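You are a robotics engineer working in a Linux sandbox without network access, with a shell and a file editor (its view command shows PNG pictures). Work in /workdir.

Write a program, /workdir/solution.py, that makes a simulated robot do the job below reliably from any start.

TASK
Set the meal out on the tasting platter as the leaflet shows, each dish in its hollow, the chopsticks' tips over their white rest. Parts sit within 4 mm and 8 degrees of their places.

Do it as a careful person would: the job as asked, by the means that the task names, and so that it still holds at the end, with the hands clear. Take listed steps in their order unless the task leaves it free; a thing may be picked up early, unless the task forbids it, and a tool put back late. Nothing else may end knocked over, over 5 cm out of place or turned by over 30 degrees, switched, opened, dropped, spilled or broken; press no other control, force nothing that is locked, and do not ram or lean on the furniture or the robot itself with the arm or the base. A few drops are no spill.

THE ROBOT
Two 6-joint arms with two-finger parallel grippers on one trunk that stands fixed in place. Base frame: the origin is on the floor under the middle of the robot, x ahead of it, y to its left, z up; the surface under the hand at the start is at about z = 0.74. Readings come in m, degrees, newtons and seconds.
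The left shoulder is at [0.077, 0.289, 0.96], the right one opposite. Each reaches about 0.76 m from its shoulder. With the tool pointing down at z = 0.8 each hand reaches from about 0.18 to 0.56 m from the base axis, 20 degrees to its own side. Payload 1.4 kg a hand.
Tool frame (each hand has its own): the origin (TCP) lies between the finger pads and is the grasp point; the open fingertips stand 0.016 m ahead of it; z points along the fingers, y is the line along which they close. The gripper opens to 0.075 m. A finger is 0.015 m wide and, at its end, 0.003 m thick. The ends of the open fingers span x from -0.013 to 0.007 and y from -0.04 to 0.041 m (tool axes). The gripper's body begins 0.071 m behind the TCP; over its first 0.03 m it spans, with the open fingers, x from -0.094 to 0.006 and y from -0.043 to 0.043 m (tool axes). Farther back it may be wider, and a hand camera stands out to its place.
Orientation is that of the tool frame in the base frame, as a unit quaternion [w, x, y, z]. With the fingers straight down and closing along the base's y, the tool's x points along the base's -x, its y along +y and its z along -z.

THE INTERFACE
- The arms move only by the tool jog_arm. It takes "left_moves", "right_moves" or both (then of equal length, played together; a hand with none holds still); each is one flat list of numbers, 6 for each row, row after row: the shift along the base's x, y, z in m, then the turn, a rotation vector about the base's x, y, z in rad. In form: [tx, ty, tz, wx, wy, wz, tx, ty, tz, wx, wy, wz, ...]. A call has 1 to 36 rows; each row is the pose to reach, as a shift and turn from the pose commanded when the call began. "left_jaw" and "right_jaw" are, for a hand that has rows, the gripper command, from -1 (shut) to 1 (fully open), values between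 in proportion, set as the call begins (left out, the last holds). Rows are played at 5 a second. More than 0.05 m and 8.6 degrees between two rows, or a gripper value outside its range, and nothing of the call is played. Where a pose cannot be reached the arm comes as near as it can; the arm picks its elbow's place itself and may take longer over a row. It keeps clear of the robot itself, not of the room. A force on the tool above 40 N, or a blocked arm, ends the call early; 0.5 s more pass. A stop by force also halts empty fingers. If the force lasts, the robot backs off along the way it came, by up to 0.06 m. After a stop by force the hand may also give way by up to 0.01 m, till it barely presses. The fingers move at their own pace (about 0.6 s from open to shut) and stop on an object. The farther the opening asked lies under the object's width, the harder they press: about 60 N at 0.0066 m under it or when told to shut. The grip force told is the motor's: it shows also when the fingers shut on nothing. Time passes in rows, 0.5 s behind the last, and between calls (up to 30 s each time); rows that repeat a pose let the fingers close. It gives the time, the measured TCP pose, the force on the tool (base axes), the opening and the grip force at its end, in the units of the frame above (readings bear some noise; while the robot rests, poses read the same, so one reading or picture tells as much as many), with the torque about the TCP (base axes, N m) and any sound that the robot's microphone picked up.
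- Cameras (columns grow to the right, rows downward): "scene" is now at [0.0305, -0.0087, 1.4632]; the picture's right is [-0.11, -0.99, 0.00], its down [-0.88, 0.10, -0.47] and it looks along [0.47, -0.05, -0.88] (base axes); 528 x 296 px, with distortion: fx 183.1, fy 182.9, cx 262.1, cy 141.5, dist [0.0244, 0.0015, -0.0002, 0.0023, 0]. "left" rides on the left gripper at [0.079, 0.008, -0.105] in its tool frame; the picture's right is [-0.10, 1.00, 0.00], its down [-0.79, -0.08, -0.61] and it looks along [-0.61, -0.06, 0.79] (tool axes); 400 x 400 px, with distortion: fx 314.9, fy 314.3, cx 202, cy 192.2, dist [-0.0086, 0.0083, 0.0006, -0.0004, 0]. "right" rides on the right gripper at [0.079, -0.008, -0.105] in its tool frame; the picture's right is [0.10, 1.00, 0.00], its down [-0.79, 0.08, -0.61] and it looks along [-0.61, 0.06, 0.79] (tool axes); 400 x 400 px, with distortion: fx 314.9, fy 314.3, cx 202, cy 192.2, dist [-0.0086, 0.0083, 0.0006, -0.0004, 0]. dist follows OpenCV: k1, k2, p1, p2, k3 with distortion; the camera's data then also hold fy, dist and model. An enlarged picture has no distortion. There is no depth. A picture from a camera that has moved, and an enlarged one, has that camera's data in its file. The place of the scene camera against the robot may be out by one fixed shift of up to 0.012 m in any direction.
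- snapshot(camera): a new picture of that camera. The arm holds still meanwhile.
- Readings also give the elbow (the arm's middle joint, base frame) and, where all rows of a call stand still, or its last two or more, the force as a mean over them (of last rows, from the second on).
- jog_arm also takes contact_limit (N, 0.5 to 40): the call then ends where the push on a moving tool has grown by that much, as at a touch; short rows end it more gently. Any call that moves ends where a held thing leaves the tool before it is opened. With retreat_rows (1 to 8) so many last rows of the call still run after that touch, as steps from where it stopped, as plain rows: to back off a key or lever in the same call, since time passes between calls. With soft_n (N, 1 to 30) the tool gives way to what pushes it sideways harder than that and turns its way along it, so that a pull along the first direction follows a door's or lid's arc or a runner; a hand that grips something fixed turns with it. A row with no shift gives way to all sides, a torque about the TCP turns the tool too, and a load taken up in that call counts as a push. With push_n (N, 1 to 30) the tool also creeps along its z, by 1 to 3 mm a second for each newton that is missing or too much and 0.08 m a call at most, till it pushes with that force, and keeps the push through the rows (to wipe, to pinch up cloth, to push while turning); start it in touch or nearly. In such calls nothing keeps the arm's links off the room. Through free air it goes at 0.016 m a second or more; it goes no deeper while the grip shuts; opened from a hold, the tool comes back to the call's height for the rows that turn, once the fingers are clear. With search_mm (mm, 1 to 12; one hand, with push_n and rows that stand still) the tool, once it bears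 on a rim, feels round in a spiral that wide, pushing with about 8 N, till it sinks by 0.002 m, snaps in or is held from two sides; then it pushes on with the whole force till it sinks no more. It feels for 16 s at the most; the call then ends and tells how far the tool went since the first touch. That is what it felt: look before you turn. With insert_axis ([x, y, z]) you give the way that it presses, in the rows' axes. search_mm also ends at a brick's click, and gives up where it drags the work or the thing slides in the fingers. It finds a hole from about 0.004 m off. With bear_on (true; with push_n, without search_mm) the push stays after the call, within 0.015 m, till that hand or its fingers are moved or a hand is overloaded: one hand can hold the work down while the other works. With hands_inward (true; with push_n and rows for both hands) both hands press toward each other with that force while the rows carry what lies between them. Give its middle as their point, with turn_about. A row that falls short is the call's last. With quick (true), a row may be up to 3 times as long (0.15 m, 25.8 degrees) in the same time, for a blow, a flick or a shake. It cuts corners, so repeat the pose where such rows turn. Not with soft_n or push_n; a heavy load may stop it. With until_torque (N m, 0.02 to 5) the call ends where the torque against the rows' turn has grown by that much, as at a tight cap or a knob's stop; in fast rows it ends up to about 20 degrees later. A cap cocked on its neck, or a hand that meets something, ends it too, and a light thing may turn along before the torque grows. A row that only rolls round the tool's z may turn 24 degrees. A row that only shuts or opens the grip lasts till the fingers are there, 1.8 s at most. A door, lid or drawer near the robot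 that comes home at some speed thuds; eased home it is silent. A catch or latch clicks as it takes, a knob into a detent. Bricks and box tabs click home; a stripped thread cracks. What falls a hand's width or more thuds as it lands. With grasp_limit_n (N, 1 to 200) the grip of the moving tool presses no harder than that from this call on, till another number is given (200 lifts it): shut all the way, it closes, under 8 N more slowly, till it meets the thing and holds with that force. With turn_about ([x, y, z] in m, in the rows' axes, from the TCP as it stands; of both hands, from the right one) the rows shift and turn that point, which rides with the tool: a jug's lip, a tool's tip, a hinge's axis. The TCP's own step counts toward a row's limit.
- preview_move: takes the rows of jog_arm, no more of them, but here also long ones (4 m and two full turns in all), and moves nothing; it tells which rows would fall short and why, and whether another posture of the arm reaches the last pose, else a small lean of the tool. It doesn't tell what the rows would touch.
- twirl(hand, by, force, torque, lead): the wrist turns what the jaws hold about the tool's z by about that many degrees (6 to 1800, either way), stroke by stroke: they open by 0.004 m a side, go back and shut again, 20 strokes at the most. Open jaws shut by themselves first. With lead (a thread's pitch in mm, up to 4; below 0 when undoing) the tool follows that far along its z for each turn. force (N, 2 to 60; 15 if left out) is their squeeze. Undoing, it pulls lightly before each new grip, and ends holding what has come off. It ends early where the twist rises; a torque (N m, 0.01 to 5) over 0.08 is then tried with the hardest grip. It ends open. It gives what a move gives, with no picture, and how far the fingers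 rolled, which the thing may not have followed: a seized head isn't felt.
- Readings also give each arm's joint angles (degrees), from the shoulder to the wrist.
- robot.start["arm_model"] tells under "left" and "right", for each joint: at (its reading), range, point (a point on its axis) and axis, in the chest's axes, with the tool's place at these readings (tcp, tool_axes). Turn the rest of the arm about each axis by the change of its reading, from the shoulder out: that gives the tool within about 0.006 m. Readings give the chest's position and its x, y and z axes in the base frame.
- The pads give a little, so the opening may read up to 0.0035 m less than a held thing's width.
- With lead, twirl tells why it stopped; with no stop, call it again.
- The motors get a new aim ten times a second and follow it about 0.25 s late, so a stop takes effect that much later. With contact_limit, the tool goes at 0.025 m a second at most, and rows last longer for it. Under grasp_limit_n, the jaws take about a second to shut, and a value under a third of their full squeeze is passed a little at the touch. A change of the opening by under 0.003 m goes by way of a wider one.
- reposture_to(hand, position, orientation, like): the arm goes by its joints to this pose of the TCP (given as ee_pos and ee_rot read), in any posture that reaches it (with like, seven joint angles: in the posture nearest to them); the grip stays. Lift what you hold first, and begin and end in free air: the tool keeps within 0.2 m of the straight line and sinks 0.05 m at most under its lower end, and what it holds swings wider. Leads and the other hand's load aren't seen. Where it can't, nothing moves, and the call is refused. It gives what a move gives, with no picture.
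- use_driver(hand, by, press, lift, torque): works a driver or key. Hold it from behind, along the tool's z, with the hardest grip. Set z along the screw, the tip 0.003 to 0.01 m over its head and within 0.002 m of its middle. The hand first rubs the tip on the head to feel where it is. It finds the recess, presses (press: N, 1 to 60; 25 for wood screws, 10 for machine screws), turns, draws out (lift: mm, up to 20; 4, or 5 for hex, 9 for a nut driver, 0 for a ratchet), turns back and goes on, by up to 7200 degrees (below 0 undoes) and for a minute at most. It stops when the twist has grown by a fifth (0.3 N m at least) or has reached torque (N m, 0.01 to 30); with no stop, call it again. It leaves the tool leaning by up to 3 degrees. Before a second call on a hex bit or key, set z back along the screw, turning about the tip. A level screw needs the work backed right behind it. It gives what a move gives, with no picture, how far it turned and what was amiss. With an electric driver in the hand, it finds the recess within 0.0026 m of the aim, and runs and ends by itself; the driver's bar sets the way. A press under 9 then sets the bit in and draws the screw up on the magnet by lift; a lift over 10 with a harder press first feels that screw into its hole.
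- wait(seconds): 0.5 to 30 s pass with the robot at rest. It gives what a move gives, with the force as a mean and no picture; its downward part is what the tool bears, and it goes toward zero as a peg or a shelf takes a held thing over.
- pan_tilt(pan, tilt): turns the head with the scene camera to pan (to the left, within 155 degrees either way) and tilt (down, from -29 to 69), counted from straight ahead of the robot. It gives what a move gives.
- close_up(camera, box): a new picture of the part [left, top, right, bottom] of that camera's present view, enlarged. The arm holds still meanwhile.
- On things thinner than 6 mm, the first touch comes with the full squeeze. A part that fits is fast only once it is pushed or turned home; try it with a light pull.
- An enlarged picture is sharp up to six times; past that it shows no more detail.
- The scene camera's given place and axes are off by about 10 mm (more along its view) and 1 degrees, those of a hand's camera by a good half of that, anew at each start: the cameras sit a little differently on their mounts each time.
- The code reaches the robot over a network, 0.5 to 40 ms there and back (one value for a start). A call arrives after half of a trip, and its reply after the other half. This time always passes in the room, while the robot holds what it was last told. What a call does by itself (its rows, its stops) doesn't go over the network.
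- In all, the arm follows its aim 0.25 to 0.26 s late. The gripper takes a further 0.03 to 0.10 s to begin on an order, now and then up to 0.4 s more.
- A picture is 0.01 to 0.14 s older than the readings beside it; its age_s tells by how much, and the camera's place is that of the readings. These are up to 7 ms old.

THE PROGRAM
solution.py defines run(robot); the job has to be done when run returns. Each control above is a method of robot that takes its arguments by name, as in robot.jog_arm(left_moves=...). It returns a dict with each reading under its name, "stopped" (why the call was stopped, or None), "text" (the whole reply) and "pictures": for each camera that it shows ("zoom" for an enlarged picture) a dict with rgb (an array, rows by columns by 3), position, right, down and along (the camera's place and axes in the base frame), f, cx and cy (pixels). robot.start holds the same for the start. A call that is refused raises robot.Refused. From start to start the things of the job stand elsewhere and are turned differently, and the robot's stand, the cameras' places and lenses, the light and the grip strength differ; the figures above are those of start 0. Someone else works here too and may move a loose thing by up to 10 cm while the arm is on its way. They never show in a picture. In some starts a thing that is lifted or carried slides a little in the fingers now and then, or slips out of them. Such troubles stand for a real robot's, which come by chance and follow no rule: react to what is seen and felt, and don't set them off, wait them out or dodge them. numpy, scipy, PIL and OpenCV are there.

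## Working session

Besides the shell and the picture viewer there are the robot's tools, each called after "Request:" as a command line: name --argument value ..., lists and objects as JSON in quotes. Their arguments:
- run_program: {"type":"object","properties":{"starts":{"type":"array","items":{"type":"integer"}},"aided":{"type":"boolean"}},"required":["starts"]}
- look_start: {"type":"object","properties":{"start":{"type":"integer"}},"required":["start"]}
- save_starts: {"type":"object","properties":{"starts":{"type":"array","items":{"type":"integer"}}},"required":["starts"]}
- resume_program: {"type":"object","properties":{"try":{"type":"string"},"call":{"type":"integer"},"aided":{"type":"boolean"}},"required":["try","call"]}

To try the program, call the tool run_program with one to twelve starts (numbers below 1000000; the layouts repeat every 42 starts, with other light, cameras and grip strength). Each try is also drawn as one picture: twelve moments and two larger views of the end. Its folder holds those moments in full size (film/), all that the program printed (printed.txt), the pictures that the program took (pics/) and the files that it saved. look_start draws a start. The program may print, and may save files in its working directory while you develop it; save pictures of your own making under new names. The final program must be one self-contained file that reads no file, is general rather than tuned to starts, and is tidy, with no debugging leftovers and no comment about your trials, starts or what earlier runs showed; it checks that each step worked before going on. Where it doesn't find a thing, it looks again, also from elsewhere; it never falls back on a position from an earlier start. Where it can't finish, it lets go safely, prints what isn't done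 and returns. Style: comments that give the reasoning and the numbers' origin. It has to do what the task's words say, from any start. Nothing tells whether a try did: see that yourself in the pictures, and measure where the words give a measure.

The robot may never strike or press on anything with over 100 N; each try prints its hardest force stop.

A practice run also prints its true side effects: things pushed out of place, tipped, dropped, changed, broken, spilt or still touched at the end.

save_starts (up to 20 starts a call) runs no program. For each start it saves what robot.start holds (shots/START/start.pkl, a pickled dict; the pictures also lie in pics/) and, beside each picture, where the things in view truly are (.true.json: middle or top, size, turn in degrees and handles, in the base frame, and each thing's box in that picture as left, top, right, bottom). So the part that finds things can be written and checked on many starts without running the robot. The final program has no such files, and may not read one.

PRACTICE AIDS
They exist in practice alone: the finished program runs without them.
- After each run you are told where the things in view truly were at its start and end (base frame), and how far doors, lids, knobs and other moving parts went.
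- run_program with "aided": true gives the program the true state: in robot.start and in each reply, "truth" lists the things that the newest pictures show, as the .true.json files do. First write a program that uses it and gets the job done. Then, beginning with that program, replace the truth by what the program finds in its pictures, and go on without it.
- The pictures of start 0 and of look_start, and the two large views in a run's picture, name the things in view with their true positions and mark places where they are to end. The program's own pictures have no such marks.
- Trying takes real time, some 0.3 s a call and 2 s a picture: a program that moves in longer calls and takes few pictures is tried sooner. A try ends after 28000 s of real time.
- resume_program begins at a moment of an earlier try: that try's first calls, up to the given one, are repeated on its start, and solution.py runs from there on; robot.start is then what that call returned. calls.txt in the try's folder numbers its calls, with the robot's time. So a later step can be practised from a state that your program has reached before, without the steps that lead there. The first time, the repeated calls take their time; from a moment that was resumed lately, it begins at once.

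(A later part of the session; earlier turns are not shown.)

```bash
cd /workdir && cat src/90_job.py
```

```text
# ---------------------------------------------------------------- the job

GRIP_FORCE = 12.0                         # ample for 100 g, and gentle on food
# Views of the platter that turn every joint: yaw from the bearing, pitch, lean, distance.
CALIBRATION_VIEWS = [(0, 0, 0, 0.33), (-45, 0, 0, 0.28), (45, 0, 0, 0.28), (0, 25, 0, 0.30),
                     (0, 0, 20, 0.26), (0, 0, -20, 0.26), (-75, 0, 0, 0.24), (75, 0, 0, 0.24), (0, 35, 0, 0.2)]
# Views of the table on an arm's own side: x, y, and yaw from the bearing. The first look along the robot's front.
SEARCH_VIEWS = [(0.25, 0.05, -70), (0.27, 0.3, -100), (0.4, 0.45, 0), (0.45, 0.2, 0), (0.65, 0.35, 0), (0.6, 0.05, 0)]
# Views that show a thing from all sides: yaw from the bearing, and pitch.
ROUND_VIEWS = [(-95, 0), (-30, -20), (0, 0), (95, 0)]
# The task allows 4 mm and 8 degrees. A part that has just been put down is set right unless it is
# well within that; one that has been passed is touched again only if it has come to the limit.
WELL_IN, FAIRLY_IN, JUST_IN = (2.5 * MM, 5 * DEG), (3.2 * MM, 6.5 * DEG), (3.8 * MM, 7.5 * DEG)
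TRIES, TROUBLES = 12, 30                  # the most tries for each part, and mishaps in all


def parked(side):
    """Out of the scene camera's way and the other arm's; on the left, short of the wall."""
    bearing = {"left": 42, "right": -65}[side] * DEG
    return shift(*shoulder(side)) @ turn("z", bearing) @ shift(0.21, 0, 0.045) @ pointing(0, 8 * DEG)


def nearest_turn(kind, pose):
    return kind.turns[np.abs(wrap(yaw_of(kind.turns) - yaw_of(pose))).argmin()]


def skew_of(kind, hold):
    return wrap(np.arctan2(hold[1, 1], hold[0, 1]), np.pi / 2) * (not kind.round)


def squared(kind, hold, excess=0.0):
    """The hold after the pads have centred the thing and turned a flat side toward them. Friction may
    jam it first: about 2 degrees stay for each millimetre by which the opening exceeds its width."""
    skew, jam = skew_of(kind, hold), max(excess, 0) / MM * 2 * DEG
    hold = turn("z", np.clip(skew, -jam, jam) - skew) @ hold
    if kind is STICK:
        middle = shift(*kind.middle[:3])
        hold = middle @ turn("x", -wrap(np.arctan2(hold[2, 1], hold[1, 1]), np.pi / 2)) @ inv(middle) @ hold
    closing = unit(hold[:3, 1] * (1, 1, 0))
    return shift(*-closing * (closing @ (hold @ (*PAD_MIDDLE, 1))[:3])) @ hold


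class Part:
    """One of the leaflet's parts: its kind, its place on the platter, and how work on it stands."""

    def __init__(self, kind, place):
        self.kind, self.place = kind, place
        self.tries, self.placings, self.passed = 0, 0, False
        self.suspect = False              # it fell, or was let go before the hand was quite at its place

    def limits(self):
        return JUST_IN if self.passed or self.placings > 3 else FAIRLY_IN if self.placings > 1 else WELL_IN


class Job:
    def __init__(self, robot):
        self.cal = Calibration()
        self.arms = {side: Arm(robot, side, self.cal) for side in SIDE}
        self.eyes = Eyes(robot, self.cal, self.arms)
        self.world = World(self.cal)
        self.planner = Planner(self.cal, self.world)
        self.sight = Sight(self.eyes, self.world)
        self.steps = [[Part(*part) for part in step] for step in STEPS]
        self.hold = None                  # the tool's pose on the thing, while one is held
        self.first_hold = None            # the same when it was taken, or had last slid
        self.gripped = 0.0                # the opening when it was taken
        self.searches = 0
        self.shaken = []                  # the kinds that have had a mishap, the latest first

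    # ------------------------------------------------ getting about

    def travel(self, arm, pose, thing=None):
        """Up as far as the things on the way call for, round the shoulder, and down to the pose."""
        points = HAND_POINTS + HAND_SPREAD * arm.opening
        if thing:
            points = np.r_[points, apply(inv(self.hold), thing.kind.hull)]
        blocks, here = self.world.blocks(thing), arm.pose
        enough = (4 if np.linalg.norm(arm.miss(pose)[:2]) < 0.03 else 12) * MM
        best = (-np.inf,)
        for z in np.arange(min(here[2, 3], pose[2, 3]), 1.01, 0.01):
            start, end = (arm.reached(raised(T, max(z - T[2, 3], 0))) for T in (here, pose))
            for inward in (0, 0.04, -0.04, 0.08, -0.08):
                way = arc(arm.side, start, end, inward)
                own = body_room(arm.side, arm.joints(way))
                # The way need not keep farther from the robot's body than its ends do.
                room = min(clearance(apply(arm.reached(way), points), blocks).min(),
                           enough + min(own.min() - min(own[0], own[-1], 0.01), 0) / 3)
                if room > best[0] + 0.5 * MM:
                    best = room, start, end, inward
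            if best[0] > enough - MM:
                break
        room, start, end, inward = best
        if room < 0:
            raise Trouble(f"the {arm.side} hand has no free way")
        if start[2, 3] > here[2, 3] + 2 * MM:
            arm.line(start)
        arm.swing(end, 0.13 if thing else 0.2, inward)
        if end[2, 3] > pose[2, 3] + 2 * MM:
            arm.line(pose, 0.06)

    def park(self, *sides):
        for side in sides:
            arm = self.arms[side]
            if np.linalg.norm(arm.miss(parked(side))) > 0.05:
                self.travel(arm, parked(side))

    def use(self, side):
        self.park(*(other for other in SIDE if other != side))
        return self.arms[side]

    def view(self, side, point, yaw, pitch=0, lean=0, distance=0.3):
        """Aim a hand's camera at a point as asked, or else in the most like way that there is room for."""
        bearing = bearing_of(side, point)
        for nearer, steeper, share in [(0, 0, 1), (0.04, 0, 1), (0.04, 10, 1), (0.07, 10, 1), (0.07, 20, 1),
                                       (0.07, 20, 0.7), (0.1, 25, 0.7), (0.1, 30, 0.4)]:
            axes = pointing(bearing + share * yaw * DEG, (pitch + steeper) * DEG, lean * DEG)
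            pose = viewing(side, point - nearer * turn("z", bearing)[:3, 0], distance, axes)
            pose[2, 3] = max(pose[2, 3], TABLE + 0.11)
            q = self.cal.joints(side, pose)
            if (joint_margin(q) > 0 and body_room(side, q) > 0.005
                    and clearance(hand_at(pose, FULL_OPENING), self.world.blocks()) > 0.025):
                self.travel(self.use(side), pose)
                return True
        return False

    # ------------------------------------------------ finding out how things stand

    def calibrate(self, side):
        seen = 0
        for view in CALIBRATION_VIEWS * 2:
            if seen < len(CALIBRATION_VIEWS) - 2 and self.view(
                    side, self.cal.platter()[:3, 3] + (0, 0.03 * SIDE[side], PLATTER_TOP), *view):
                picture = self.eyes.take(side)
                if seen < 2:
                    self.eyes.balance_on_wood(picture)
                self.eyes.fit_fingertips(picture)
                seen += self.eyes.fit_platter(picture, [thing.hull for thing in self.world.things], hunt=seen < 5).good
        if seen < 3:
            raise Trouble(f"the {side} hand's camera does not make out the platter")
        self.arms[side].calibrated = True

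    def survey(self):
        """Find everything with the scene camera, and with the hands' cameras what that one misses."""
        for side, arm in self.arms.items():
            if not arm.calibrated:
                self.park(*SIDE)
                self.sight.survey()
                self.calibrate(side)
        self.park(*SIDE)
        self.sight.survey()
        self.sight.find_strays(self.shaken + [kind for kind, _ in PLACES])
        if not self.world.complete() and self.searches < 3:
            for (x, y, yaw), side in product(SEARCH_VIEWS, SIDE):
                point = np.array([x, y * SIDE[side], TABLE])
                if not self.world.complete() and self.view(side, point, yaw * SIDE[side]):
                    self.sight.look_round(self.arms[side])
            self.searches += not self.world.complete()

    def examine(self, thing):
        arm = self.use("left" if thing.middle[1] > 0 else "right")
        arm.jaw(FULL_OPENING, rows=2)
        self.sight.examine(thing, [self.sight.look(arm) for view in ROUND_VIEWS
                                   if self.view(arm.side, thing.middle, *view, distance=0.24)])

    def offset(self, thing, place):
        """How far a thing is from a place on the platter: the shift of its middle, and the turn."""
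        kind = thing.kind
        error = inv(self.cal.platter() @ place) @ thing.pose
        error = error @ inv(nearest_turn(kind, error))
        turned = untwist(error)[3:] * (kind is not STICK, 1, not kind.round)
        return np.array([np.linalg.norm(error @ kind.middle - kind.middle), np.linalg.norm(turned)])

    def sitting(self, part, limits):
        return [thing for thing in self.world.things
                if thing.kind is part.kind and (self.offset(thing, part.place) < limits).all()]

    def effort(self, thing, part):
        """The far groove is filled first, so that no chopstick is carried over the other."""
        goal = self.cal.platter() @ part.place
        far = np.linalg.norm((goal - self.sight.holder)[:2, 3]) * (thing.kind is STICK)
        return self.planner.direct(thing, thing.pose, goal)[0] - 3 * far / STICK_GAP

    def next_move(self):
        """The easiest move of the first step that is not done: a thing and its part."""
        for step in self.steps:
            for part in step:
                # From above, a thing that leans on its hollow's rim may look as if it sat in it.
                part.passed = bool(self.sitting(part, part.limits())) and not (part.suspect and part.placings < 3)
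            # A thing that lies at a place belongs to that place, and has to be set right before all else.
            near = {part: self.sitting(part, (0.012 if part.kind is STICK else 0.022, np.inf)) for part in step}
            free = [thing for thing in self.world.things if not any(thing in things for things in near.values())]
            waiting = [part for part in step if not part.passed and part.tries < TRIES]
            moves = ([(thing, part) for part in waiting for thing in near[part]]
                     or [(thing, part) for part in waiting for thing in free if thing.kind is part.kind])
            if moves:
                return min(moves, key=lambda move: self.effort(*move))
            if waiting:
                waiting[0].tries += 3
                raise Trouble(f"a {waiting[0].kind.name} is not to be seen")
            if step[0].kind is REST and not near[step[0]]:
                break                     # the chopsticks would have nothing to lie on
        return None

    # ------------------------------------------------ taking a thing

    def take(self, arm, thing, hold):
        kind = thing.kind
        opening = opening_for(kind, hold, True)
        # The scene camera measures against the platter, so it is best for what lies on it.
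        sigma = 1 * MM if self.sight.on_platter(thing.pose) and kind is not STICK else 5 * MM
        arm.jaw(opening, rows=2)
        self.travel(arm, stand_off(thing.pose @ hold))
        self.sight.locate(thing, arm, sigma)
        self.travel(arm, raised(thing.pose @ hold, kind.rise))
        self.sight.locate(thing, arm, min(sigma, 2 * MM), again=True)
        grasp = thing.pose @ hold
        if np.linalg.norm(arm.miss(grasp)[:2]) > 3 * MM:
            arm.line(raised(grasp, kind.rise), 0.04)
        if np.linalg.norm(arm.miss(grasp)[:2]) > 5 * MM:
            raise Trouble(f"the hand does not get over the {kind.name}")
        arm.line(raised(grasp, 5 * MM), 0.04)
        for _ in range(3):
            arm.line(grasp, 0.02)
            if abs(arm.miss(grasp)[2]) < 2.2 * MM:
                break
        if np.linalg.norm(arm.miss(grasp)) > 6 * MM:
            raise Trouble(f"the fingers do not get down beside the {kind.name}")
        arm.jaw(0, rows=7, grasp_limit_n=GRIP_FORCE)
        hold = inv(thing.pose) @ arm.pose
        toppled = isinstance(kind, Toppled)
        excess = arm.opening - (kind.width(squared(kind, hold)) if kind is REST or toppled else 2 * min(kind.halves))
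        # A leaning thing may swing round between the pads.
        leeway = 0.4 * kind.width(hold) if toppled else (3.5 if kind is STICK else 6) * MM
        if not -leeway < excess < leeway + 4 * MM * (abs(skew_of(kind, hold)) > 9 * DEG):
            arm.jaw(opening)
            raise Trouble(f"the fingers did not close on the {kind.name}")
        self.hold = self.first_hold = squared(kind, hold, excess)
        self.gripped = arm.opening
        arm.line(raised(arm.pose, 0.02), 0.04)
        self.check_hold(arm, thing)

    def holding(self, arm):
        return self.hold is not None and arm.opening > self.gripped * 0.6

    def check_hold(self, arm, thing):
        if not self.holding(arm):
            raise Trouble(f"the {thing.kind.name} has slipped out")
        self.hold, slid = self.sight.in_hand(thing, arm, self.first_hold)
        if slid:
            self.first_hold = self.hold

    # ------------------------------------------------ putting it down

    def put(self, arm, thing, place):
        """Set the held thing down, and tell whether it got fully to its place. That is given on the
        platter, whose pose each picture corrects."""
        def target(near):
            cost, pose = self.planner.puts(arm.side, thing, self.hold[None], self.cal.platter() @ place, near=near)
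            if not np.isfinite(cost[0]):
                raise Trouble(f"the {thing.kind.name} cannot be put down as it is held")
            return pose[0] @ self.hold

        def miss():
            return (arm.pose @ inv(self.hold) - goal @ inv(self.hold))[:3, 3]

        goal = target(None)
        self.travel(arm, raised(goal, 0.015), thing)
        for last in (False, False, False, True):
            self.check_hold(arm, thing)
            if self.sight.astray and self.sight.on_platter(self.cal.platter() @ place):
                raise Trouble("the platter is not where it was")
            goal = target(arm.pose)
            arm.line(raised(goal, 0.007), 0.02)
            if np.linalg.norm(miss()[:2]) < (6 if last else 1.8) * MM:
                # The soft arm is aimed a little under the floor, so that the thing surely stands.
                arm.line(raised(goal, -0.0015), 0.015, learn=False)
                if miss()[2] > 1.0 * MM:
                    arm.line(raised(goal, -0.003), 0.015, learn=False)
                there = np.linalg.norm(miss()[:2]) < 2.2 * MM and miss()[2] < 2.0 * MM
                if there or last:
                    self.let_go(arm, thing)
                    return there
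            arm.line(raised(goal, 0.015), 0.04)
        raise Trouble(f"the hand does not get the {thing.kind.name} to its place")

    def let_go(self, arm, thing):
        thing.pose, self.hold = arm.pose @ inv(self.hold), None
        arm.jaw(min(arm.opening + 0.011, FULL_OPENING))
        if isinstance(thing.kind, Toppled):
            arm.line(raised(thing.kind.withdrawn(arm.pose), 3 * MM), 0.02, learn=False)
        arm.line(raised(arm.pose, thing.kind.rise + 0.012), 0.04)

    def back_off(self, arm, thing, origin):
        """After a trouble: what is still held goes back to where it came from, and the hand rises."""
        if self.holding(arm):
            # Meanwhile, fingers that have lost the thing have the time to shut.
            with suppress(Trouble):
                arm.line(raised(arm.pose, 0.015), 0.02)
        if self.holding(arm):
            try:
                self.put(arm, thing, inv(self.cal.platter()) @ origin)
                return
            except Trouble:
                self.lay_down(arm, thing)
        self.hold = None
        arm.line(raised(arm.pose, 0.045), 0.04)

    def lay_down(self, arm, thing):
        """The last resort: straight down onto whatever is under it."""
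        for _ in range(12):
            gap = clearance(apply(arm.pose @ inv(self.hold), thing.kind.hull), self.world.blocks(thing))
            if gap > 2 * MM and self.holding(arm):
                with suppress(Trouble):
                    arm.line(raised(arm.pose, -gap), 0.03, learn=False)
        if self.holding(arm):
            arm.jaw(min(arm.opening + 0.011, FULL_OPENING))

    def move(self, thing, part):
        """Bring a thing to its place, or to where it can be taken better, or stand it up."""
        part.tries, thing.touched, kind = part.tries + 1, True, thing.kind
        if thing.guessed or kind in self.shaken or part.placings > 1:
            self.examine(thing)
        goal, origin, spot = self.cal.platter() @ part.place, thing.pose, None
        if isinstance(thing.kind, Toppled):
            cost, side, hold, spot = self.planner.righting(thing)
            self.shaken.insert(0, kind)
        else:
            cost, side, hold = self.planner.choose(thing, goal)
        if not np.isfinite(cost):
            self.sight.let_downs.append((kind, thing.middle))
            raise Trouble(f"the {kind.name} is out of reach")
        arm = self.use(side)
        try:
            self.take(arm, thing, hold)
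            spot = self.relay_spot(arm, thing, hold, goal) if spot is None else spot
            part.suspect = not self.put(arm, thing, part.place if spot is None else inv(self.cal.platter()) @ spot)
            part.placings += spot is None
        except Trouble:
            part.suspect = True
            self.shaken.insert(0, kind)
            self.planner.failures.append((side, origin @ hold if self.hold is None else arm.pose))
            self.back_off(arm, thing, origin)
            raise

    def relay_spot(self, arm, thing, planned, goal):
        """Where to set the held thing down and take it anew, if that is better than the direct way."""
        direct = self.planner.puts(arm.side, thing, self.hold[None], goal)[0][0]
        # Taken well askew, a thing shifts between the pads by up to 10 mm, so it is better taken anew.
        direct += 3 * RELAY_COST * (abs(skew_of(thing.kind, planned)) > 22 * DEG)
        if direct > RELAY_COST + 0.5:
            detour, spot = self.planner.relay(arm.side, thing, self.hold, goal, self.world.spots(goal))
            if detour + RELAY_COST < direct:
                return spot
        return None

    def work(self):
        """Look, move one thing, and look again, till nothing is left to move."""
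        if self.eyes.head is None:
            for side, arm in self.arms.items():
                arm.swing(parked(side))
            self.eyes.aim_head()
        self.park(*SIDE)
        for arm in self.arms.values():
            arm.anchor()
        while True:
            self.survey()
            move = self.next_move()
            if move is None:
                return
            self.move(*move)

    def run(self):
        for _ in range(TROUBLES):
            try:
                self.work()
                break
            except Trouble as trouble:
                print("Looking again:", trouble)
        with suppress(Trouble):
            self.park(*SIDE)
        undone = [part.kind.name for step in self.steps for part in step if not self.sitting(part, (4 * MM, 8 * DEG))]
        print("Not done: " + ", ".join(undone) if undone else "The meal is set out.")


def run(robot):
    Job(robot).run()
```

```bash
cd /workdir && cat src/80_sight.py
```

```text
# ---------------------------------------------------------------- finding things

TRAYS = {"left": (0.115, 0.08), "right": (0.115, 0.095)}          # half sides
LEAFLET = np.array([(x, y, z) for x, z in ((-0.006, 0), (0.15, 0.27), (0.2, 0)) for y in (-0.215, 0.215)])
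PLATE_POINTS = np.array([*product(np.linspace(0, PLATE[3], 11), np.linspace(-1, 1, 43) * PLATE[4], (0.86, PLATE[5]))])
TRAY_FLOOR = 0.004
RIM_HALF, RIM_TOP = 0.006, 0.013          # a rim is 4 mm wide and 11 high; the rest is for the errors of eye and arm
HOLDER, HOLDER_SEAT, HOLDER_TOP = (0.065, 0.026), 0.018, 0.022
TOLERANCE = np.array([0.3, 0.04, 0.04])   # of a colour: about twice its spread over things and lights
# Large and plain things first, so that no part of them is taken for a smaller one. The sushi kinds
# have one shape, so they vie for each piece.
SEARCH_ORDER = ([LASAGNE], [COOKIE], [ROLL], list(SUSHI.values()), [POT], [STICK], [REST])
WHITE = 0.8                               # all that is this much brighter than the table counts as white
# Where a kind's colour is read, if not at its top: the sauce, a chopstick on its holder, and the middle
# of what is white all over.
COLOUR_LEVELS = {POT: 0.024, STICK: 0.021, ROLL: 0.024, REST: 0.017}
LIKE = 0.14                               # the least merit of its colours
SEEN = 0.55                               # the least share of a thing's edges that must be found
WELL_SEEN = 0.68                          # the same if it may lie anyhow, which lets more things fit
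LEANING = 14 * DEG                        # a lesser tilt is no bar to the usual holds


def is_grey(colour):
    return (np.abs(colour[..., 1]) < 0.04) & (np.abs(colour[..., 2]) < 0.035)


def likeness(picture, points, colour):
    """From 0 to 1, how like that colour the panorama is at these points."""
    seen = sample(picture.smooth, picture.project(points))
    return np.exp(-0.5 * (((seen - colour) / (TOLERANCE + 0.2 * np.abs(colour))) ** 2).sum(-1))


def resting(aside, up, tilt, yaw):
    return spread(aside, aside, up, tilt, tilt, yaw)


def fit_thing(kind, picture, pose, covariance):
    """The best fit from the expected pose and from searches round it. Stripes and the hollows' rims
    make false fits, so each way in which the thing may lie far off is searched apart."""
    lever = np.repeat([1, max(kind.halves) * (not kind.round)], 3)
    values, vectors = np.linalg.eigh(covariance * np.outer(lever, lever))
    steps = [covariance @ (lever * vector) / np.sqrt(value)
             for value, vector in zip(values, vectors.T) if value > (2.5 * MM) ** 2]
    starts = [pose, search(kind.shape, picture, pose, covariance)] + [
        search(kind.shape, picture, pose @ twist(way * step), covariance / 3) for step in steps for way in (-1.5, 1.5)]

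    def merit(fit):
        drift = untwist(inv(pose) @ fit.pose)
        return fit.share * min(len(fit.hits) / 20, 1) - 0.005 * drift @ np.linalg.solve(covariance, drift)

    return max((Fit(kind.shape, [picture], pose, covariance, start, (4, 3, 3)) for start in starts), key=merit)


class Sight:
    """Keeps the world up to date with what the cameras show."""

    def __init__(self, eyes, world):
        self.eyes, self.world, self.cal = eyes, world, eyes.cal
        self.let_downs = []               # kinds and spots at which the hand did not find them
        self.first_plan = None            # the table's colours before anything was moved
        self.astray = False               # a hand's camera looked at the platter's place and missed it

    # ------------------------------------------------ the scene camera

    def survey(self):
        """Find everything anew. Both hands have to be parked."""
        close_up = self.watch_platter()
        self.panorama = self.eyes.panorama()
        self.read_table(self.panorama, close_up)

    def watch_platter(self):
        riders = [apply(inv(self.cal.platter()), thing.hull) for thing in self.world.things]
        self.cal.loosen_platter(2 * MM)
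        for anew in (not riders, True):
            picture = self.eyes.find_platter() if anew else self.eyes.platter_close_up(self.cal.platter())
            if self.eyes.fit_platter(picture, [apply(self.cal.platter(), hull) for hull in riders], hunt=True).good:
                return picture
        self.eyes.aim_head()
        raise Trouble("the platter is not to be seen")

    def read_table(self, panorama, close_up):
        panorama.hide(PLATE_POINTS)
        for arm in self.eyes.arms.values():
            panorama.hide(hand_at(arm.pose, FULL_OPENING), 20)
        self.lift_shade(panorama)
        self.map_room(panorama)
        self.map_table(panorama)
        before, self.world.things = self.world.things, []
        self.find_things(panorama, close_up)
        # What only a hand's camera can see still stands in the way; it is measured anew before it is taken.
        for thing in before:
            if not thing.touched and not self.on_platter(thing.pose):
                self.world.add(thing)

    def find_things(self, picture, close_up):
        """Add to the world what it lacks and this picture shows."""
        picture.hide(apply(self.leaflet, LEAFLET))
        for kinds in SEARCH_ORDER:
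            options = []
            for kind in filter(self.world.missing, kinds):
                for colour, pose in self.candidates(kind, picture):
                    share, pose = self.refine(kind, pose, close_up if self.on_platter(pose) else picture)
                    thing = Thing(kind, pose)
                    # Each time that a thing could not be got at a spot makes it less likely to be there.
                    share -= 0.12 * sum(other is kind and np.linalg.norm(spot - thing.middle) < 0.01
                                        for other, spot in self.let_downs)
                    options += [(colour * share ** 2, thing)] * bool(share > SEEN)
            for _, thing in sorted(options, key=lambda option: -option[0]):
                self.world.add(thing)

    def find_strays(self, kinds):
        """A thing that has fallen may look quite unlike itself. So if one of these kinds is missing, it is
        guessed to be where the table has changed most, though no known thing stands there."""
        picture = self.panorama
        picture.balance(self.eyes.gains["scene"])         # with the shadows as they are
        for thing in self.world.things:
            picture.hide(thing.hull)
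        pixels = picture.project(PLAN + (0, 0, 0.02))
        free = self.area & (sample(picture.hidden, pixels, cv2.INTER_NEAREST) == 0)
        plan = sample(cv2.GaussianBlur(picture.colour, (0, 0), 1.0), pixels)
        plan -= np.median(plan[free], 0)
        if self.first_plan is None:
            self.first_plan = np.where(free[..., None], plan, np.inf)
        # A spot is bare if it looks as it did at first, or like the table in light or shade, or like its tray.
        on_tray = free & np.any([covers(tray, halves + 0.012, PLAN) for tray, halves in self.trays], 0)
        bare = [self.first_plan, np.minimum(plan, 0) * (1, 0, 0), np.median(plan[on_tray], 0) * on_tray[..., None]]
        change = np.clip(np.linalg.norm((plan - bare) / TOLERANCE, axis=-1).min(0) - 0.5, 0, 1) * free
        for kind in (kind for kind in kinds if self.world.missing(kind) and kind is not STICK):
            merits = cv2.GaussianBlur(change, (0, 0), 0.01 / CELL)
            for spot in (spot for other, spot in self.let_downs if other is kind):
                merits[covers(shift(*spot), (0.03, 0.03), PLAN)] *= 0.7
            if merits.max() > 0.3:
                spot = shift(*PLAN[np.unravel_index(merits.argmax(), merits.shape)])
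                self.world.add(Thing(kind, self.settled(kind, spot, picture), guessed=True))
                change[covers(spot, (0.035, 0.035), PLAN)] = 0

    def on_platter(self, pose):
        return covers(self.cal.platter(), PLATTER_HALF, pose[:3, 3])

    def lift_shade(self, picture):
        """Count the brightness from the grey table's, with the robot's shadow on it evened out."""
        light, grey = picture.colour[..., 0], is_grey(picture.colour) & (picture.hidden == 0)
        table = picture.outline(PLAN[covers(self.cal.platter(), (0.5, 0.2), PLAN)][::7]) > 0
        usual = np.median(light[grey & table] if (grey & table).sum() > 500 else light)
        weight = np.float32(grey & (light < usual + 0.25))
        # The shadow's edge runs along the picture's rows.
        total, count = (cv2.blur(cv2.blur(values, (71, 7)), (71, 7)) for values in (weight * (light - usual), weight))
        shade = np.minimum(total / (count + 0.01), 0)
        picture.balance(self.eyes.gains[picture.name] * np.exp(-1.1 * shade)[..., None])
        picture.smooth = np.minimum(cv2.GaussianBlur(picture.colour, (0, 0), 1.0) - np.float32([usual, 0, 0]), WHITE)

    def map_room(self, picture):
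        """The leaflet, the wall, and the part of the table that things may be on."""
        plan = sample(picture.smooth, picture.project(PLAN))
        self.site = self.cal.platter()[:3, 3]
        x, y, _ = np.moveaxis(PLAN - self.site, -1, 0)
        # The leaflet's foot is a line, 0.42 m long, with white paper behind it and the table before.
        paper = np.clip((plan[..., 0] - 0.3) / 0.4, 0, 1) * (x > -0.05) * (np.abs(y) < 0.35)
        self.leaflet = best_match(paper, np.arange(-24, 25, 2) * DEG, lambda x, y: (np.abs(x) < 0.02) * np.where(
            (x > 0) & (np.abs(y) < 0.21), 1, -1.0 * (np.abs(y) < 0.24)))
        # The table is 1.3 m wide, with the platter within 0.07 m of its middle and 0.27 m or more from
        # its front edge. The wall is 0.1 m from its left edge; the forearm reaches 0.05 m beyond the wrist.
        ended = (is_grey(plan)[np.abs(x[:, 0]) < 0.2].mean(0) < 0.6) & (y[0] > 0.58) | (y[0] > 0.7)
        edge = PLAN[0, ended, 1].min(initial=PLAN[0, -1, 1])
        self.area = (np.abs(PLAN[..., 1] - edge + 0.65) < 0.64) & (x > -0.28) & (PLAN[..., 0] < 0.83)
        self.room = [block(self.leaflet @ shift(0.1), 0.1, 0.21, TABLE + 0.08),
                     block(self.leaflet @ shift(0.115), 0.085, 0.21, TABLE + 0.3),
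                     block(shift(0.5, edge + 0.15), 1.0, 0.1, 2.0)]

    def map_table(self, picture):
        """The trays to both sides of the platter, the chopsticks' holder before it, and the bare spots."""
        pixels = picture.project(PLAN + (0, 0, 0.007))
        plan = sample(picture.smooth, pixels)
        open_view = self.area & (sample(picture.hidden, pixels, cv2.INTER_NEAREST) == 0)
        x, y, _ = np.moveaxis(PLAN - self.site, -1, 0)
        warm = np.clip((plan[..., 1] - 0.045) / 0.08, 0, 1) * open_view
        warm *= ~covers(self.cal.platter(), PLATTER_HALF + 0.012, PLAN)
        self.trays, rims = [], []
        for side, (half_x, half_y) in TRAYS.items():
            halves = np.array([half_x, half_y])
            tray = best_match(warm * (y * SIDE[side] > 0), np.arange(-32, 33, 2) * DEG, patch(*halves, against=0.5))
            self.trays.append((tray, halves))
            for sign in (-1, 1):
                rims += [block(tray @ shift(x=sign * half_x), RIM_HALF, half_y, TABLE + RIM_TOP),
                         block(tray @ shift(y=sign * half_y), half_x, RIM_HALF, TABLE + RIM_TOP)]
            warm = warm * ~covers(tray, halves + 0.012, PLAN)
        warm *= np.abs(y) < 0.35
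        self.holder = best_match(warm, np.arange(0, 180, 3) * DEG, patch(*HOLDER, against=0.7), 0.1)
        self.world.fixtures = self.room + rims + [block(self.holder, *HOLDER, TABLE + 0.004)] + [
            block(self.holder @ shift(end), 0.011, 0.028, TABLE + HOLDER_TOP) for end in (-0.055, 0.055)]
        bare = is_grey(plan) & (np.abs(plan[..., 0]) < 0.45) & open_view
        spots = (cv2.distanceTransform(np.uint8(bare), cv2.DIST_L2, 5) * CELL > 0.04) & (np.abs(y) < 0.45) & (x < 0.12)
        self.world.free_spots = PLAN[::8, ::8][spots[::8, ::8]]

    def ground(self, points):
        """The points brought down onto what lies under them: table, tray or platter."""
        z = TABLE + np.max([TRAY_FLOOR * covers(tray, halves, points) for tray, halves in self.trays]
                           + [PLATTER_TOP * covers(self.cal.platter(), PLATTER_HALF, points)], 0)
        return np.concatenate([points[..., :2], z[..., None]], -1)

    def candidates(self, kind, picture):
        """The poses at which a kind's colours fit best, outside the things found so far, with their merits."""
        # A step in the ground leaves a strip of the picture out, in which a chopstick could hide.
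        ground, halves = PLAN if kind is STICK else self.ground(PLAN), kind.halves
        top = ground + (0, 0, COLOUR_LEVELS.get(kind, kind.height - 2 * MM))
        taken = picture.hidden.copy()
        for thing in self.world.things:
            taken |= picture.outline(apply(thing.pose, thing.kind.shape.corners))
        pixels = picture.project(top)
        free = picture.inside(pixels) & (sample(taken, pixels, cv2.INTER_NEAREST) == 0)
        period = 1 if kind.round else 360 / max(len(kind.turns), 2)
        yaws = np.arange(0, period, 3 if kind is STICK else 7.5) * DEG
        halves = np.array((0.075, 0.003) if kind is STICK else np.subtract(halves, 2 * MM))
        template = patch(*halves, band=0.008, against=0.0 if "side" in kind.colours else 0.5 if kind is REST else 0.3)
        merits = match(likeness(picture, top, kind.colours["top"]) * free, yaws, template, 1.42 * halves.max() + 0.015)
        merits *= self.area
        if "middle" in kind.colours:
            merits *= cv2.blur(likeness(picture, top, kind.colours["middle"]), (3, 3))
        if "side" in kind.colours:
            toward = unit((picture.eye - ground) * (1, 1, 0)) * kind.shape.corners[0, 0]
            merits *= np.mean([likeness(picture, (ground + top) / 2 + toward @ T[:3, :3], kind.colours["side"])
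                               for T in turn("z", np.array([-40, 0, 40]) * DEG)], 0)
        options = []
        # A thing's own hollow is a likelier spot than any other.
        for place in (self.cal.platter() @ place for there, place in PLACES if there is kind is not STICK):
            merit = 1.6 * merits[:, covers(place, (0.005, 0.005), PLAN)].max(initial=0)
            options += [(merit, place)] * bool(merit > LIKE)
        # Any large white thing in the room may outdo the striped roll, so that gets more spare candidates.
        for _ in range(self.world.missing(kind) + (10 if kind is ROLL else 3)):
            k, i, j = np.unravel_index(merits.argmax(), merits.shape)
            merit, pose = merits[k, i, j], upright(*ground[i, j], yaws[k])
            if merit < LIKE:
                break
            options.append((merit, self.as_stick(picture, raised(pose, 0.021)) if kind is STICK else pose))
            merits[:, covers(pose, halves[[0, -1]] + 0.01, PLAN)] = 0
        return options

    def as_stick(self, picture, red):
        """A chopstick's pose from the top of its red part: which way its tip lies, and on what."""
        lines = np.stack(np.broadcast_arrays(np.arange(-0.095, -0.05, 0.003), np.arange(-8, 9)[:, None] * MM, 0), -1)

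        def tip_seen(way):
            """A thin streak of bare wood, unlike what lies to both sides of it."""
            like = likeness(picture, apply(way, lines), STICK_TIP).mean(1)
            return (like[4:-4] - np.maximum(like[:-8], like[8:])).max()

        pose = max((way @ shift(-0.03) for way in (red, red @ turn("z", np.pi))), key=tip_seen)
        return self.settled(STICK, raised(pose, -STICK.height), picture)

    def settled(self, kind, pose, picture):
        """The pose slid along the line of sight till the thing rests on what is there."""
        pixel = picture.project(apply(pose, np.array([(0, 0, 0.7 * kind.height)])))

        def at(z):
            return upright(*picture.on_plane(pixel, z + 0.7 * kind.height)[0, :2], z, yaw_of(pose))

        # Where it would lie in a hollow, on the rests or on the holder, with the half sides of each.
        seats = [(self.cal.platter() @ place, (0.04, 0.016) if kind is STICK else (0.005, 0.005))
                 for there, place in PLACES if there is kind]
        seats += [(raised(self.holder, HOLDER_SEAT), (0.05, 0.025))] * (kind is STICK)
        for seat, halves in seats:
            if covers(seat, halves, at(seat[2, 3])[:3, 3]):
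                return at(seat[2, 3])
        levels = TABLE + np.array([PLATTER_TOP, TRAY_FLOOR, 0])
        return next(at(z) for z in levels if self.ground(at(z)[:3, 3])[2] > z - MM)

    def refine(self, kind, pose, picture):
        """A candidate's share of edges and its exact pose."""
        doubt = resting(4 * MM, 0.5 * MM, 0.7 * DEG, (2 if kind is STICK else 6) * DEG)
        fit = fit_thing(kind, picture, pose, doubt)
        fit = Fit(kind.shape, [picture], self.settled(kind, fit.pose, picture), doubt, reaches=(3, 3))
        return fit.share * min(len(fit.hits) / 20, 1), fit.pose

    # ------------------------------------------------ the hand cameras

    def look(self, arm):
        """A picture from the hand. Where it shows the platter, that sets the hand's pose right."""
        picture = self.eyes.take(arm.side)
        picture.hide(PLATE_POINTS)
        hulls = [thing.hull for thing in self.world.things]
        fit = self.eyes.fit_platter(picture, hulls)
        if not fit.good and len(fit.hits) > 60:
            self.cal.loosen_platter(3 * MM)
            fit = self.eyes.fit_platter(picture, hulls, hunt=True)
        self.astray = len(fit.hits) > 60 and fit.share < 0.35
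        return picture

    def look_round(self, arm):
        picture = self.look(arm)
        self.lift_shade(picture)
        self.find_things(picture, picture)

    def examine(self, thing, pictures):
        """Find out from several pictures how a thing lies. If it is as was thought, its pose stays."""
        kind = thing.kind
        for picture, other in product(pictures, self.world.things):
            if other is not thing and not other.guessed:
                picture.hide(other.hull, 0)
        share, pose = fit_any_way(thing, pictures) if len(pictures) > 1 else (0, None)
        if share > WELL_SEEN:
            moved = np.linalg.norm((pose - thing.pose) @ kind.middle) > 5 * MM
            if tilt_of(pose) > LEANING and kind is not STICK:
                thing.kind = Toppled(kind, pose)
                thing.pose = thing.kind.frame
            elif thing.guessed or moved or tilt_of(pose) > 3 * DEG:
                thing.pose = pose
        elif thing.guessed:
            self.let_downs.append((kind, thing.middle))
            raise Trouble(f"the {kind.name} is not where it seemed to be")

    def locate(self, thing, arm, sigma, again=False):
        """Measure a thing that stands before the hand. A second look may fail where the robot's plate
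        has come in the way; then the first one holds."""
        picture = self.look(arm)
        distance = np.linalg.norm(thing.middle - picture.eye)
        for other in self.world.things:
            if other is not thing and (other.kind is STICK or np.linalg.norm(other.middle - picture.eye) < distance):
                picture.hide(other.hull, 1)
        turning = (1 if thing.kind is STICK else 3) * DEG
        fit = fit_thing(thing.kind, picture, thing.pose, resting(sigma, 1.5 * MM, 1.5 * DEG, turning))
        if fit.share >= SEEN and fit.hits.sum() >= 12:
            thing.pose = fit.pose
        elif not (again and (picture.outline(PLATE_POINTS) & picture.outline(thing.hull)).any()):
            self.let_downs.append((thing.kind, thing.middle))
            raise Trouble(f"the {thing.kind.name} is not where it was")

    def in_hand(self, thing, arm, hold):
        """The hold that a thing is in, and whether it has slid from the given one. Between the pads it can
        slide, and swing about the closing line. A slide along the camera's view hardly shows, so without
        one across it, it takes a far better fit to believe in it."""
        thing.pose = arm.pose @ inv(hold)
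        picture = self.look(arm)
        thing.pose = arm.pose @ inv(hold)
        pads = hold @ shift(*PAD_MIDDLE) @ turn("y", -37 * DEG)
        to_thing = (untwist(pads @ twist(1e-6 * np.eye(6)) @ inv(pads)) / 1e-6).T
        doubts = (spread(1.2 * MM, 0.8 * MM, 0.7 * MM, 0.7 * DEG, 1 * DEG, 1 * DEG),
                  spread(5 * MM, 0.8 * MM, 5 * MM, 0.7 * DEG, 5 * DEG, (1 if thing.kind is STICK else 3) * DEG))
        firm, slid = (fit_thing(thing.kind, picture, thing.pose, to_thing @ doubt @ to_thing.T) for doubt in doubts)
        aside = np.linalg.norm((firm.pose - thing.pose) @ thing.kind.middle) > 2.5 * MM
        fit = slid if slid.share > firm.share + (0.03 if aside else 0.18) else firm
        if fit.share > 0.45:
            thing.pose = fit.pose
        return inv(thing.pose) @ arm.pose, fit is slid
```

```bash
cd /workdir && cat src/70_things.py src/78_fallen.py
```

```text
# ---------------------------------------------------------------- the things
# A thing's frame lies in the middle of its underside. A chopstick's x runs from tip to butt.

class Kind:
    """Measures of a thing, and the ways to take it and to put it down."""

    def __init__(self, name, halves, height, shape, colours, turns, tip_heights, grips=((0, 0, 0),),
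                 pitches=(), leans=(0,), skews=(0,), tips=(0,)):
        self.name, self.halves, self.height, self.shape, self.colours = name, halves, height, shape, colours
        self.middle = np.array([0, 0, height / 2, 1])
        self.round = len(halves) == 1
        self.half_x, self.half_y = halves[0], halves[-1]
        rim = contour(halves, 8 * MM)[0]
        self.hull = np.r_[rim, rim + (0, 0, height)]
        # Holds: the tool's pose on the thing, with the fingertips so many mm over its underside. A grip
        # is the way that the camera looks (degrees), the place along the thing (mm), and a cost.
        forms = [np.hstack(form) for form in product(grips, PITCHES + pitches, leans, tip_heights)]
        yaw, offset, cost, pitch, lean, tip_height = (np.array(forms) * (DEG, MM, 1, DEG, DEG, MM)).T
        self.rise = height - tip_height[0] + 6 * MM       # takes the fingertips clear of its top
        level = (tip_height + 8 * MM * np.cos(pitch) + 7.5 * MM * np.abs(np.sin(pitch))
                 + self.half_y * np.abs(np.sin(lean)))
        self.holds = shift(offset, 0, level) @ pointing(yaw, pitch, lean) @ shift(*-PAD_MIDDLE)
        self.hold_costs = (cost + (pitch / (42 * DEG)) ** 2 + (lean / (10 * DEG)) ** 2
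                           + (tip_height - tip_height[0]) / (2 * MM))
        # Where reach is short, a thing is taken askew, and the pads set it straight; or it is put
        # down tipped about its middle, and settles. A chopstick has four like sides: it is taken
        # tipped about its middle, and put down on one edge, from which it falls flat into its groove.
        self.turns = turn("z", np.arange(turns) * 2 * np.pi / turns)
        slim = height < 0.01
        self.pick_ways = self.ways(tips if slim else (0,), skews, 25, self.middle)
        self.put_ways = self.ways(tips, (0,), 14 if slim else 6, (0, -self.half_y, 0) if slim else self.middle)

    def ways(self, tips, skews, scale, pivot):
        """Turns of the thing that a hold may be applied to, with their costs."""
        tip, skew = np.array([(tip, skew) for tip in tips for skew in skews], float).T
        pivot = shift(pivot[0], pivot[1] * np.sign(tip), pivot[2])
        odd = pivot @ turn("z", skew * DEG) @ turn("x", tip * DEG) @ inv(pivot)
        costs = (tip / scale) ** 2 + 2 * (skew / 15) ** 2
        return (self.turns[:, None] @ odd).reshape(-1, 4, 4), np.tile(costs, len(self.turns))

    def width(self, hold):
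        """The thing's extent between the pads."""
        return np.ptp(self.hull @ hold[..., :3, 1, None], axis=-2)[..., 0]


def either_way(*values):
    return (0, *values, *-np.array(values))


ALL_ROUND = turn("z", np.arange(24) * 15 * DEG)
PAD_MIDDLE = np.array([-2, 0, 8]) * MM    # in the tool frame
PITCHES = (0, 10, 20, 28, 35, 40, 44, 48, 51)
FAR = (54, 56, 58)                        # each degree of pitch adds 2 mm of reach, till the camera meets the table
# The measures, outlines (in mm) and colours were taken from close-ups. A colour is given in the
# pictures' three channels, with the brightness counted from the table's.
SUSHI = {name: Kind(name + " sushi", (0.019,), 0.025, shape, {"top": top, "side": side}, 24, (11, 15), pitches=FAR)
         for name, shape, top, side in [("nori", drum(18.2, 18.1), (0.27, 0.14, 0.02), (-1.05, 0.09, 0.075)),
                                        ("cucumber", drum(18.2, 18.0), (0.27, 0.14, 0.035), (-0.2, 0.13, 0.285)),
                                        ("sesame", drum(18.7, 17.8), (0.62, 0.057, 0.03), (0.23, 0.07, 0.027))]}
LASAGNE = Kind("lasagne", (0.027, 0.027), 0.036,
               Solid(square(27, 6, -1), square(27, 6, 33.8), seams=[square(27, 6, 30)]),
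               {"top": (0.75, 0.02, 0.0), "middle": (-0.12, 0.46, -0.48)}, 4, (14, 20),
               grips=((0, 0, 0), (0, -11, 1.5)), pitches=FAR, skews=either_way(12, 19))
POT = Kind("sauce pot", (0.0275,), 0.033,
           Solid(circle(20, -1), circle(27.3, 31.3), seams=[circle(24, 22.8)], clear=True),
           {"top": (0.48, 0.11, 0.014), "side": (0.15, 0.085, 0.01)}, 24, (14, 19), pitches=FAR)
COOKIE = Kind("cookie", (0.0285,), 0.034,
              Solid(circle(27.9, 0.8), circle(27.3, 30.8), seams=[circle(27.3, 24.8)]),
              {"top": (-0.3, 0.13, -0.075)}, 24, (14, 19), pitches=FAR)
ROLL = Kind("summer roll", (0.046, 0.021), 0.036, Solid(*loaf(46.2, 21, 17.6, 16.6)),
            {"top": (0.745, 0.02, 0.014)}, 2, (10, 15), grips=((0, 0, 0), (0, 16, 0.2), (0, -16, 0.2)),
            pitches=(-15, -30, 54), leans=either_way(6, 11), skews=either_way(15, 28, 38), tips=either_way(4, 8))
REST = Kind("white rest", (0.008, 0.026), 0.022, Grooved(box_corners(0.008, 0.026, 0, 0.0211)),
            {"top": (0.78, -0.005, 0.01)}, 2, (9, 14), grips=((90, 0, 0), (0, 0, 0)),
            pitches=(-15, -30), tips=either_way(4))
# Its place along its length shows best where an end of the red lies within 60 mm on the camera's side.
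STICK = Kind("chopstick", (0.105, 0.003), 0.006, Lacquered(post(-43.7, 2.5), post(105.3, 2.9)),
             {"top": (-0.2, 0.33, -0.3)}, 1, (-4, 1.8),
             grips=((0, 10, 0), (180, 47, 0.1), (0, -12, 0.3), (0, 35, 0.8), (180, 15, 0.8), (180, -10, 1)),
             pitches=(-15, -30, -40), tips=either_way(5, 10, 15, 20, 28, 36))
STICK_TIP = (0.37, 0.13, 0.04)            # the colour of its bare wood
STICK_SEAT = 0.037                        # a chopstick's underside over the table, on the rests
STICK_GAP = 0.024                         # between the rests' two grooves

# The leaflet's steps 2 to 8: for each the kinds and their places on the platter.
SUSHI_ORDER = ("nori", "cucumber", "sesame", "sesame", "nori", "cucumber")


def in_hollow(kind, name):
    return kind, shift(*HOLLOWS[name][:2], HOLLOW_FLOOR - MM * (kind is POT))     # the pot's is deeper


STEPS = [[in_hollow(LASAGNE, "lasagne"), in_hollow(POT, "pot")],
         [in_hollow(COOKIE, "cookie"), in_hollow(ROLL, "roll")],
         *[[in_hollow(kind, f"sushi{i}") for i, there in enumerate(SUSHI_ORDER) if there == name]
           for name, kind in SUSHI.items()],
         [in_hollow(REST, "rest")],
         [(STICK, shift(0, REST_ROW + side * STICK_GAP / 2, STICK_SEAT)) for side in (1, -1)]]
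PLACES = [part for step in STEPS for part in step]


class Thing:
    def __init__(self, kind, pose, guessed=False):
        self.kind, self.pose, self.touched = kind, pose, guessed
        self.guessed = guessed            # only its spot is known, not how it lies

    @property
    def middle(self):
        return (self.pose @ self.kind.middle)[:3]

    @property
    def hull(self):
        return apply(self.pose, self.kind.hull)

    @property
    def block(self):
        kind = self.kind
        return block(self.pose, kind.half_x, kind.half_y, self.hull[:, 2].max(), kind.half_x * kind.round)


def block(pose, half_x, half_y, top, corner=0.0):
    """An obstacle: an upright box with rounded corners that reaches from the table to top."""
    return np.array([pose[0, 3], pose[1, 3], yaw_of(pose), half_x, half_y, top, corner])


def clearance(points, blocks):
    """For each set of points the least distance to the blocks: below 0 inside, 0.03 m at most."""
    least = np.full(points.shape[:-2], 0.03)
    low, high = points.reshape(-1, 3).min(0) - 0.03, points.reshape(-1, 3).max(0) + 0.03
    for x, y, yaw, half_x, half_y, top, corner in blocks:
        reach = np.hypot(half_x, half_y)
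        if top < low[2] or (low[:2] > (x + reach, y + reach)).any() or (high[:2] < (x - reach, y - reach)).any():
            continue
        d = np.abs((points[..., :2] - (x, y)) @ turn("z", yaw)[:2, :2]) - (half_x - corner, half_y - corner)
        aside = np.hypot(*np.moveaxis(np.maximum(d, 0), -1, 0)) + np.minimum(d.max(-1), 0) - corner
        above = points[..., 2] - top
        distance = np.where((aside > 0) & (above > 0), np.hypot(aside, above), np.maximum(aside, above))
        least = np.minimum(least, distance.min(-1))
    return least


# ---------------------------------------------------------------- things that have fallen

def edge_maps(picture):
    """For eight directions, how clearly an edge lies across each. Speckles, which have edges in all
    directions, count for little; what is hidden counts as a faint edge."""
    dx, dy = (cv2.Sobel(picture.colour, -1, *order) / Solid.CONTRAST / 4 for order in ((1, 0), (0, 1)))
    steps = np.array([np.linalg.norm(c * dx + s * dy, axis=-1) for c, s, _ in ring(16)[:8]])
    clear = np.float32(np.clip(steps - np.roll(steps, 4, 0), 0, 1.5) / 1.5)
    return np.array([cv2.GaussianBlur(np.where(picture.hidden, 0.3, cv2.dilate(one, np.ones((3, 3)))), (0, 0), 1.5)
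                     for one in clear], np.float32)


def sweep(shape, pose, pictures, maps):
    """The shape's best place within 30 mm of a pose, by the edges of all the pictures: merit and pose."""
    steps = np.arange(-15, 16) * 2 * MM
    shifts = np.stack(np.meshgrid(steps, steps, steps), -1).reshape(len(steps), -1, 3)
    merit, reach = 0, 70                  # pixels
    for picture, evidence in zip(pictures, maps):
        edges = Edges(shape, pose, picture, 0)
        ways = np.round(np.arctan2(*edges.normals.T[::-1]) / np.pi * 8).astype(int) % 8
        total = sum((cv2.getRectSubPix(evidence[way], (2 * reach + 1,) * 2, tuple(np.round(pixel)))
                     for way, pixel in zip(ways, edges.pixels)), np.zeros((2 * reach + 1,) * 2, np.float32))
        moved = picture.project(pose[:3, 3] + shifts) - picture.project(pose[:3, 3])
        merit = merit + sample(total, moved + reach) / max(len(ways), 20)
    return merit.max(), shift(*shifts.reshape(-1, 3)[merit.argmax()]) @ pose


def postures(thing):
    """It stands, or is tipped about one of its own axes. Only the pot's outline differs upside down.
    Of a chopstick, only the slope is in doubt."""
    kind = thing.kind
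    if kind is STICK:
        return [turn("z", yaw_of(thing.pose) + yaw * DEG) @ turn("y", slope * DEG)
                for yaw in range(-8, 9, 2) for slope in range(-15, 16, 3)]
    return [turn("z", yaw * DEG) @ turn(axis, tilt * DEG) for axis in ("x" if kind.half_x == kind.half_y else "xy")
            for tilt in range(0, 181 if kind is POT else 91, 18) for yaw in range(0, 360, 15)
            if tilt or axis == "x" and yaw < 360 / len(kind.turns)]


def fit_any_way(thing, pictures):
    """The share of edges and the pose of a thing that lies anyhow near where it was thought to be."""
    kind, middle = thing.kind, shift(*thing.middle)
    shape, maps = Reframed(kind.shape, shift(*-kind.middle[:3])), [edge_maps(picture) for picture in pictures]
    rough = sorted((sweep(shape, middle @ way, pictures, maps) for way in postures(thing)), key=lambda pair: -pair[0])
    poses = [Fit(shape, pictures, pose, resting(3 * MM, 3 * MM, 10 * DEG, 10 * DEG), reaches=(6, 5, 4, 4)).pose
             for _, pose in rough[:12]]
    poses += [pose @ turn("y", np.pi) for pose in poses if kind is REST]      # its grooves tell its top

    def share(pose):
        doubt = resting(1.2 * MM, 1.2 * MM, DEG, DEG)     # of each camera's pose
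        hits = np.concatenate([Fit(shape, [picture], pose, doubt, reaches=(4, 3)).hits for picture in pictures])
        return hits.sum() / max(len(hits), 50)

    pose = max(poses, key=share)
    pose = max((pose, pose @ turn("x", np.pi)), key=lambda way: top_seen(kind, pictures, way @ shape.pose))
    # A tilt of up to 10 degrees may be an error. A true one fits far better than the level pose.
    level = Fit(shape, pictures, upright(*pose[:3, 3], yaw_of(pose)), resting(2 * MM, 2 * MM, 0.5 * DEG, 2 * DEG)).pose
    if tilt_of(pose) < 20 * DEG and share(level) > share(pose) - 0.05:
        pose = level
    return max(map(share, poses)), pose @ shape.pose


# The channel in which the topping shows, and half the least spread that it gives there.
TOPPINGS = {LASAGNE: (2, 0.07), ROLL: (2, 0.025), COOKIE: (0, 0.04)}


def top_seen(kind, pictures, pose):
    """Above 0 if the face that the pose takes for the thing's top looks like it, below 0 if not."""
    spots = np.stack(np.broadcast_arrays(*np.meshgrid(*[np.linspace(-0.6, 0.6, 25)] * 2), 0.94), -1)
    points, votes = apply(pose, spots * (kind.half_x, kind.half_y, kind.height)), 0
    for picture in pictures:
        pixels, facing = picture.project(points), unit(picture.eye - points[12, 12]) @ pose[:3, 2]
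        if facing < 0.25 or not picture.inside(pixels).all() or sample(picture.hidden, pixels).any():
            continue
        face = sample(picture.colour, pixels)
        if kind in TOPPINGS:
            channel, least = TOPPINGS[kind]
            pattern = face[..., channel] - cv2.medianBlur(face, 5)[..., channel] * (kind is COOKIE)   # less its gloss
            votes += facing * np.sign(pattern.std() - least)
        elif kind in SUSHI.values():
            # The filling runs through: green, orange and purple follow each other clockwise only on the top.
            _, warmth, green = np.moveaxis(face - np.median(face, (0, 1)), -1, 0)
            a, b, c = (spots[shade >= 0.7 * shade.max()].mean(0) for shade in (green, warmth, -green - warmth))
            votes -= facing * np.sign(np.cross(b - a, c - a)[2])
    return votes


class Toppled(Kind):
    """A thing that lies or leans, as a kind of its own. Its frame is level, with y near the hinge:
    the line about which it has to be turned back. The ways to put it down turn it so far that it
    falls onto its underside, or, if it is upside down, onto its side."""

    def __init__(self, kind, pose):
        tilt, hinge = tilt_of(pose), unit(np.cross(pose[:3, 2], (0, 0, 1)))
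        over = tilt > 125 * DEG
        own = np.argmax(kind.halves if over else np.abs(hinge @ pose[:3, :2]))
        line = hinge if kind.round else unit(pose[:3, own] * (1, 1, 0)) * np.sign(pose[:3, own] @ hinge)
        corners, middle = apply(pose, kind.shape.corners), pose @ kind.middle
        # The outlines reach about 2 mm under the things, with their shadows.
        self.frame = upright(*middle[:2], corners[:, 2].min() + 2 * MM, np.arctan2(-line[0], line[1]))
        shape = Reframed(kind.shape, inv(self.frame) @ pose)
        half_x, half_y, height = np.abs(shape.corners).max(0)
        # With the pads on the hinge, the hand only has to pitch. Across it, a finger ends under the thing.
        long = half_y > 0.034
        grips = [(yaw, offset, 0.1 * bool(offset)) for yaw in (0, 180) for offset in either_way(5) if not long]
        grips += [(yaw, 0, 2) for yaw in (90, 270) if half_x < 0.034 or long]
        super().__init__(kind.name, (half_x, half_y), height, shape, kind.colours, 1,
                         np.unique(np.maximum(height / MM / 2 - np.array([8, 4, 0]), 4)), grips, (-15, -25, -33, -40),
                         leans=either_way(10) if long else (0,), skews=either_way(15, 28) if long else (0,))
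        self.hull = shape.corners
        # It falls the right way if it is let go short of the brink, where it would balance on an edge.
        brink = np.arctan2(kind.halves[-1 - own * (not kind.round)], kind.height / 2)
        full, brink = (tilt - np.pi / 2, np.pi / 2 - brink) if over else (tilt, brink)
        shortfalls, drops = np.array([*product((0, 0.25, 0.45, 0.6, 0.7), (0, 3 * MM, 7 * MM))]).T
        angles = np.maximum(full - shortfalls * brink, 0)
        # Where there is no room for a hold that allows the turn, it is first moved as it lies.
        angles, costs = np.r_[angles, 0], np.r_[(shortfalls / 0.5) ** 2 + drops / (3 * MM), 12]
        ways = twist(np.outer(angles, (0, 0, 0, *(line if over else hinge) @ self.frame[:3, :3])))
        ways = ways @ shift(*-self.middle[:3])
        ways = shift(z=np.r_[drops, 0] - MM - apply(ways, self.hull)[..., 2].min(1)) @ ways
        room = hand_at(ways @ self.holds[:, None], opening_for(self, self.holds, False)[:, None])[..., 2].min(-1)
        self.hold_costs += np.where(room > MM, costs + 3 * wanting(room, 9 * MM), np.inf).min(1)
        self.put_ways = (ALL_ROUND[:, None] @ ways).reshape(-1, 4, 4), np.tile(costs, len(ALL_ROUND))

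    def withdrawn(self, poses):
        """A finger that lies under the thing is drawn out level."""
        back = -0.035 * unit(poses[..., :3, 2] * (1, 1, 0)) * (np.abs(poses[..., 2, 1, None]) > 0.4)
        return shift(*np.moveaxis(back, -1, 0)) @ poses
```

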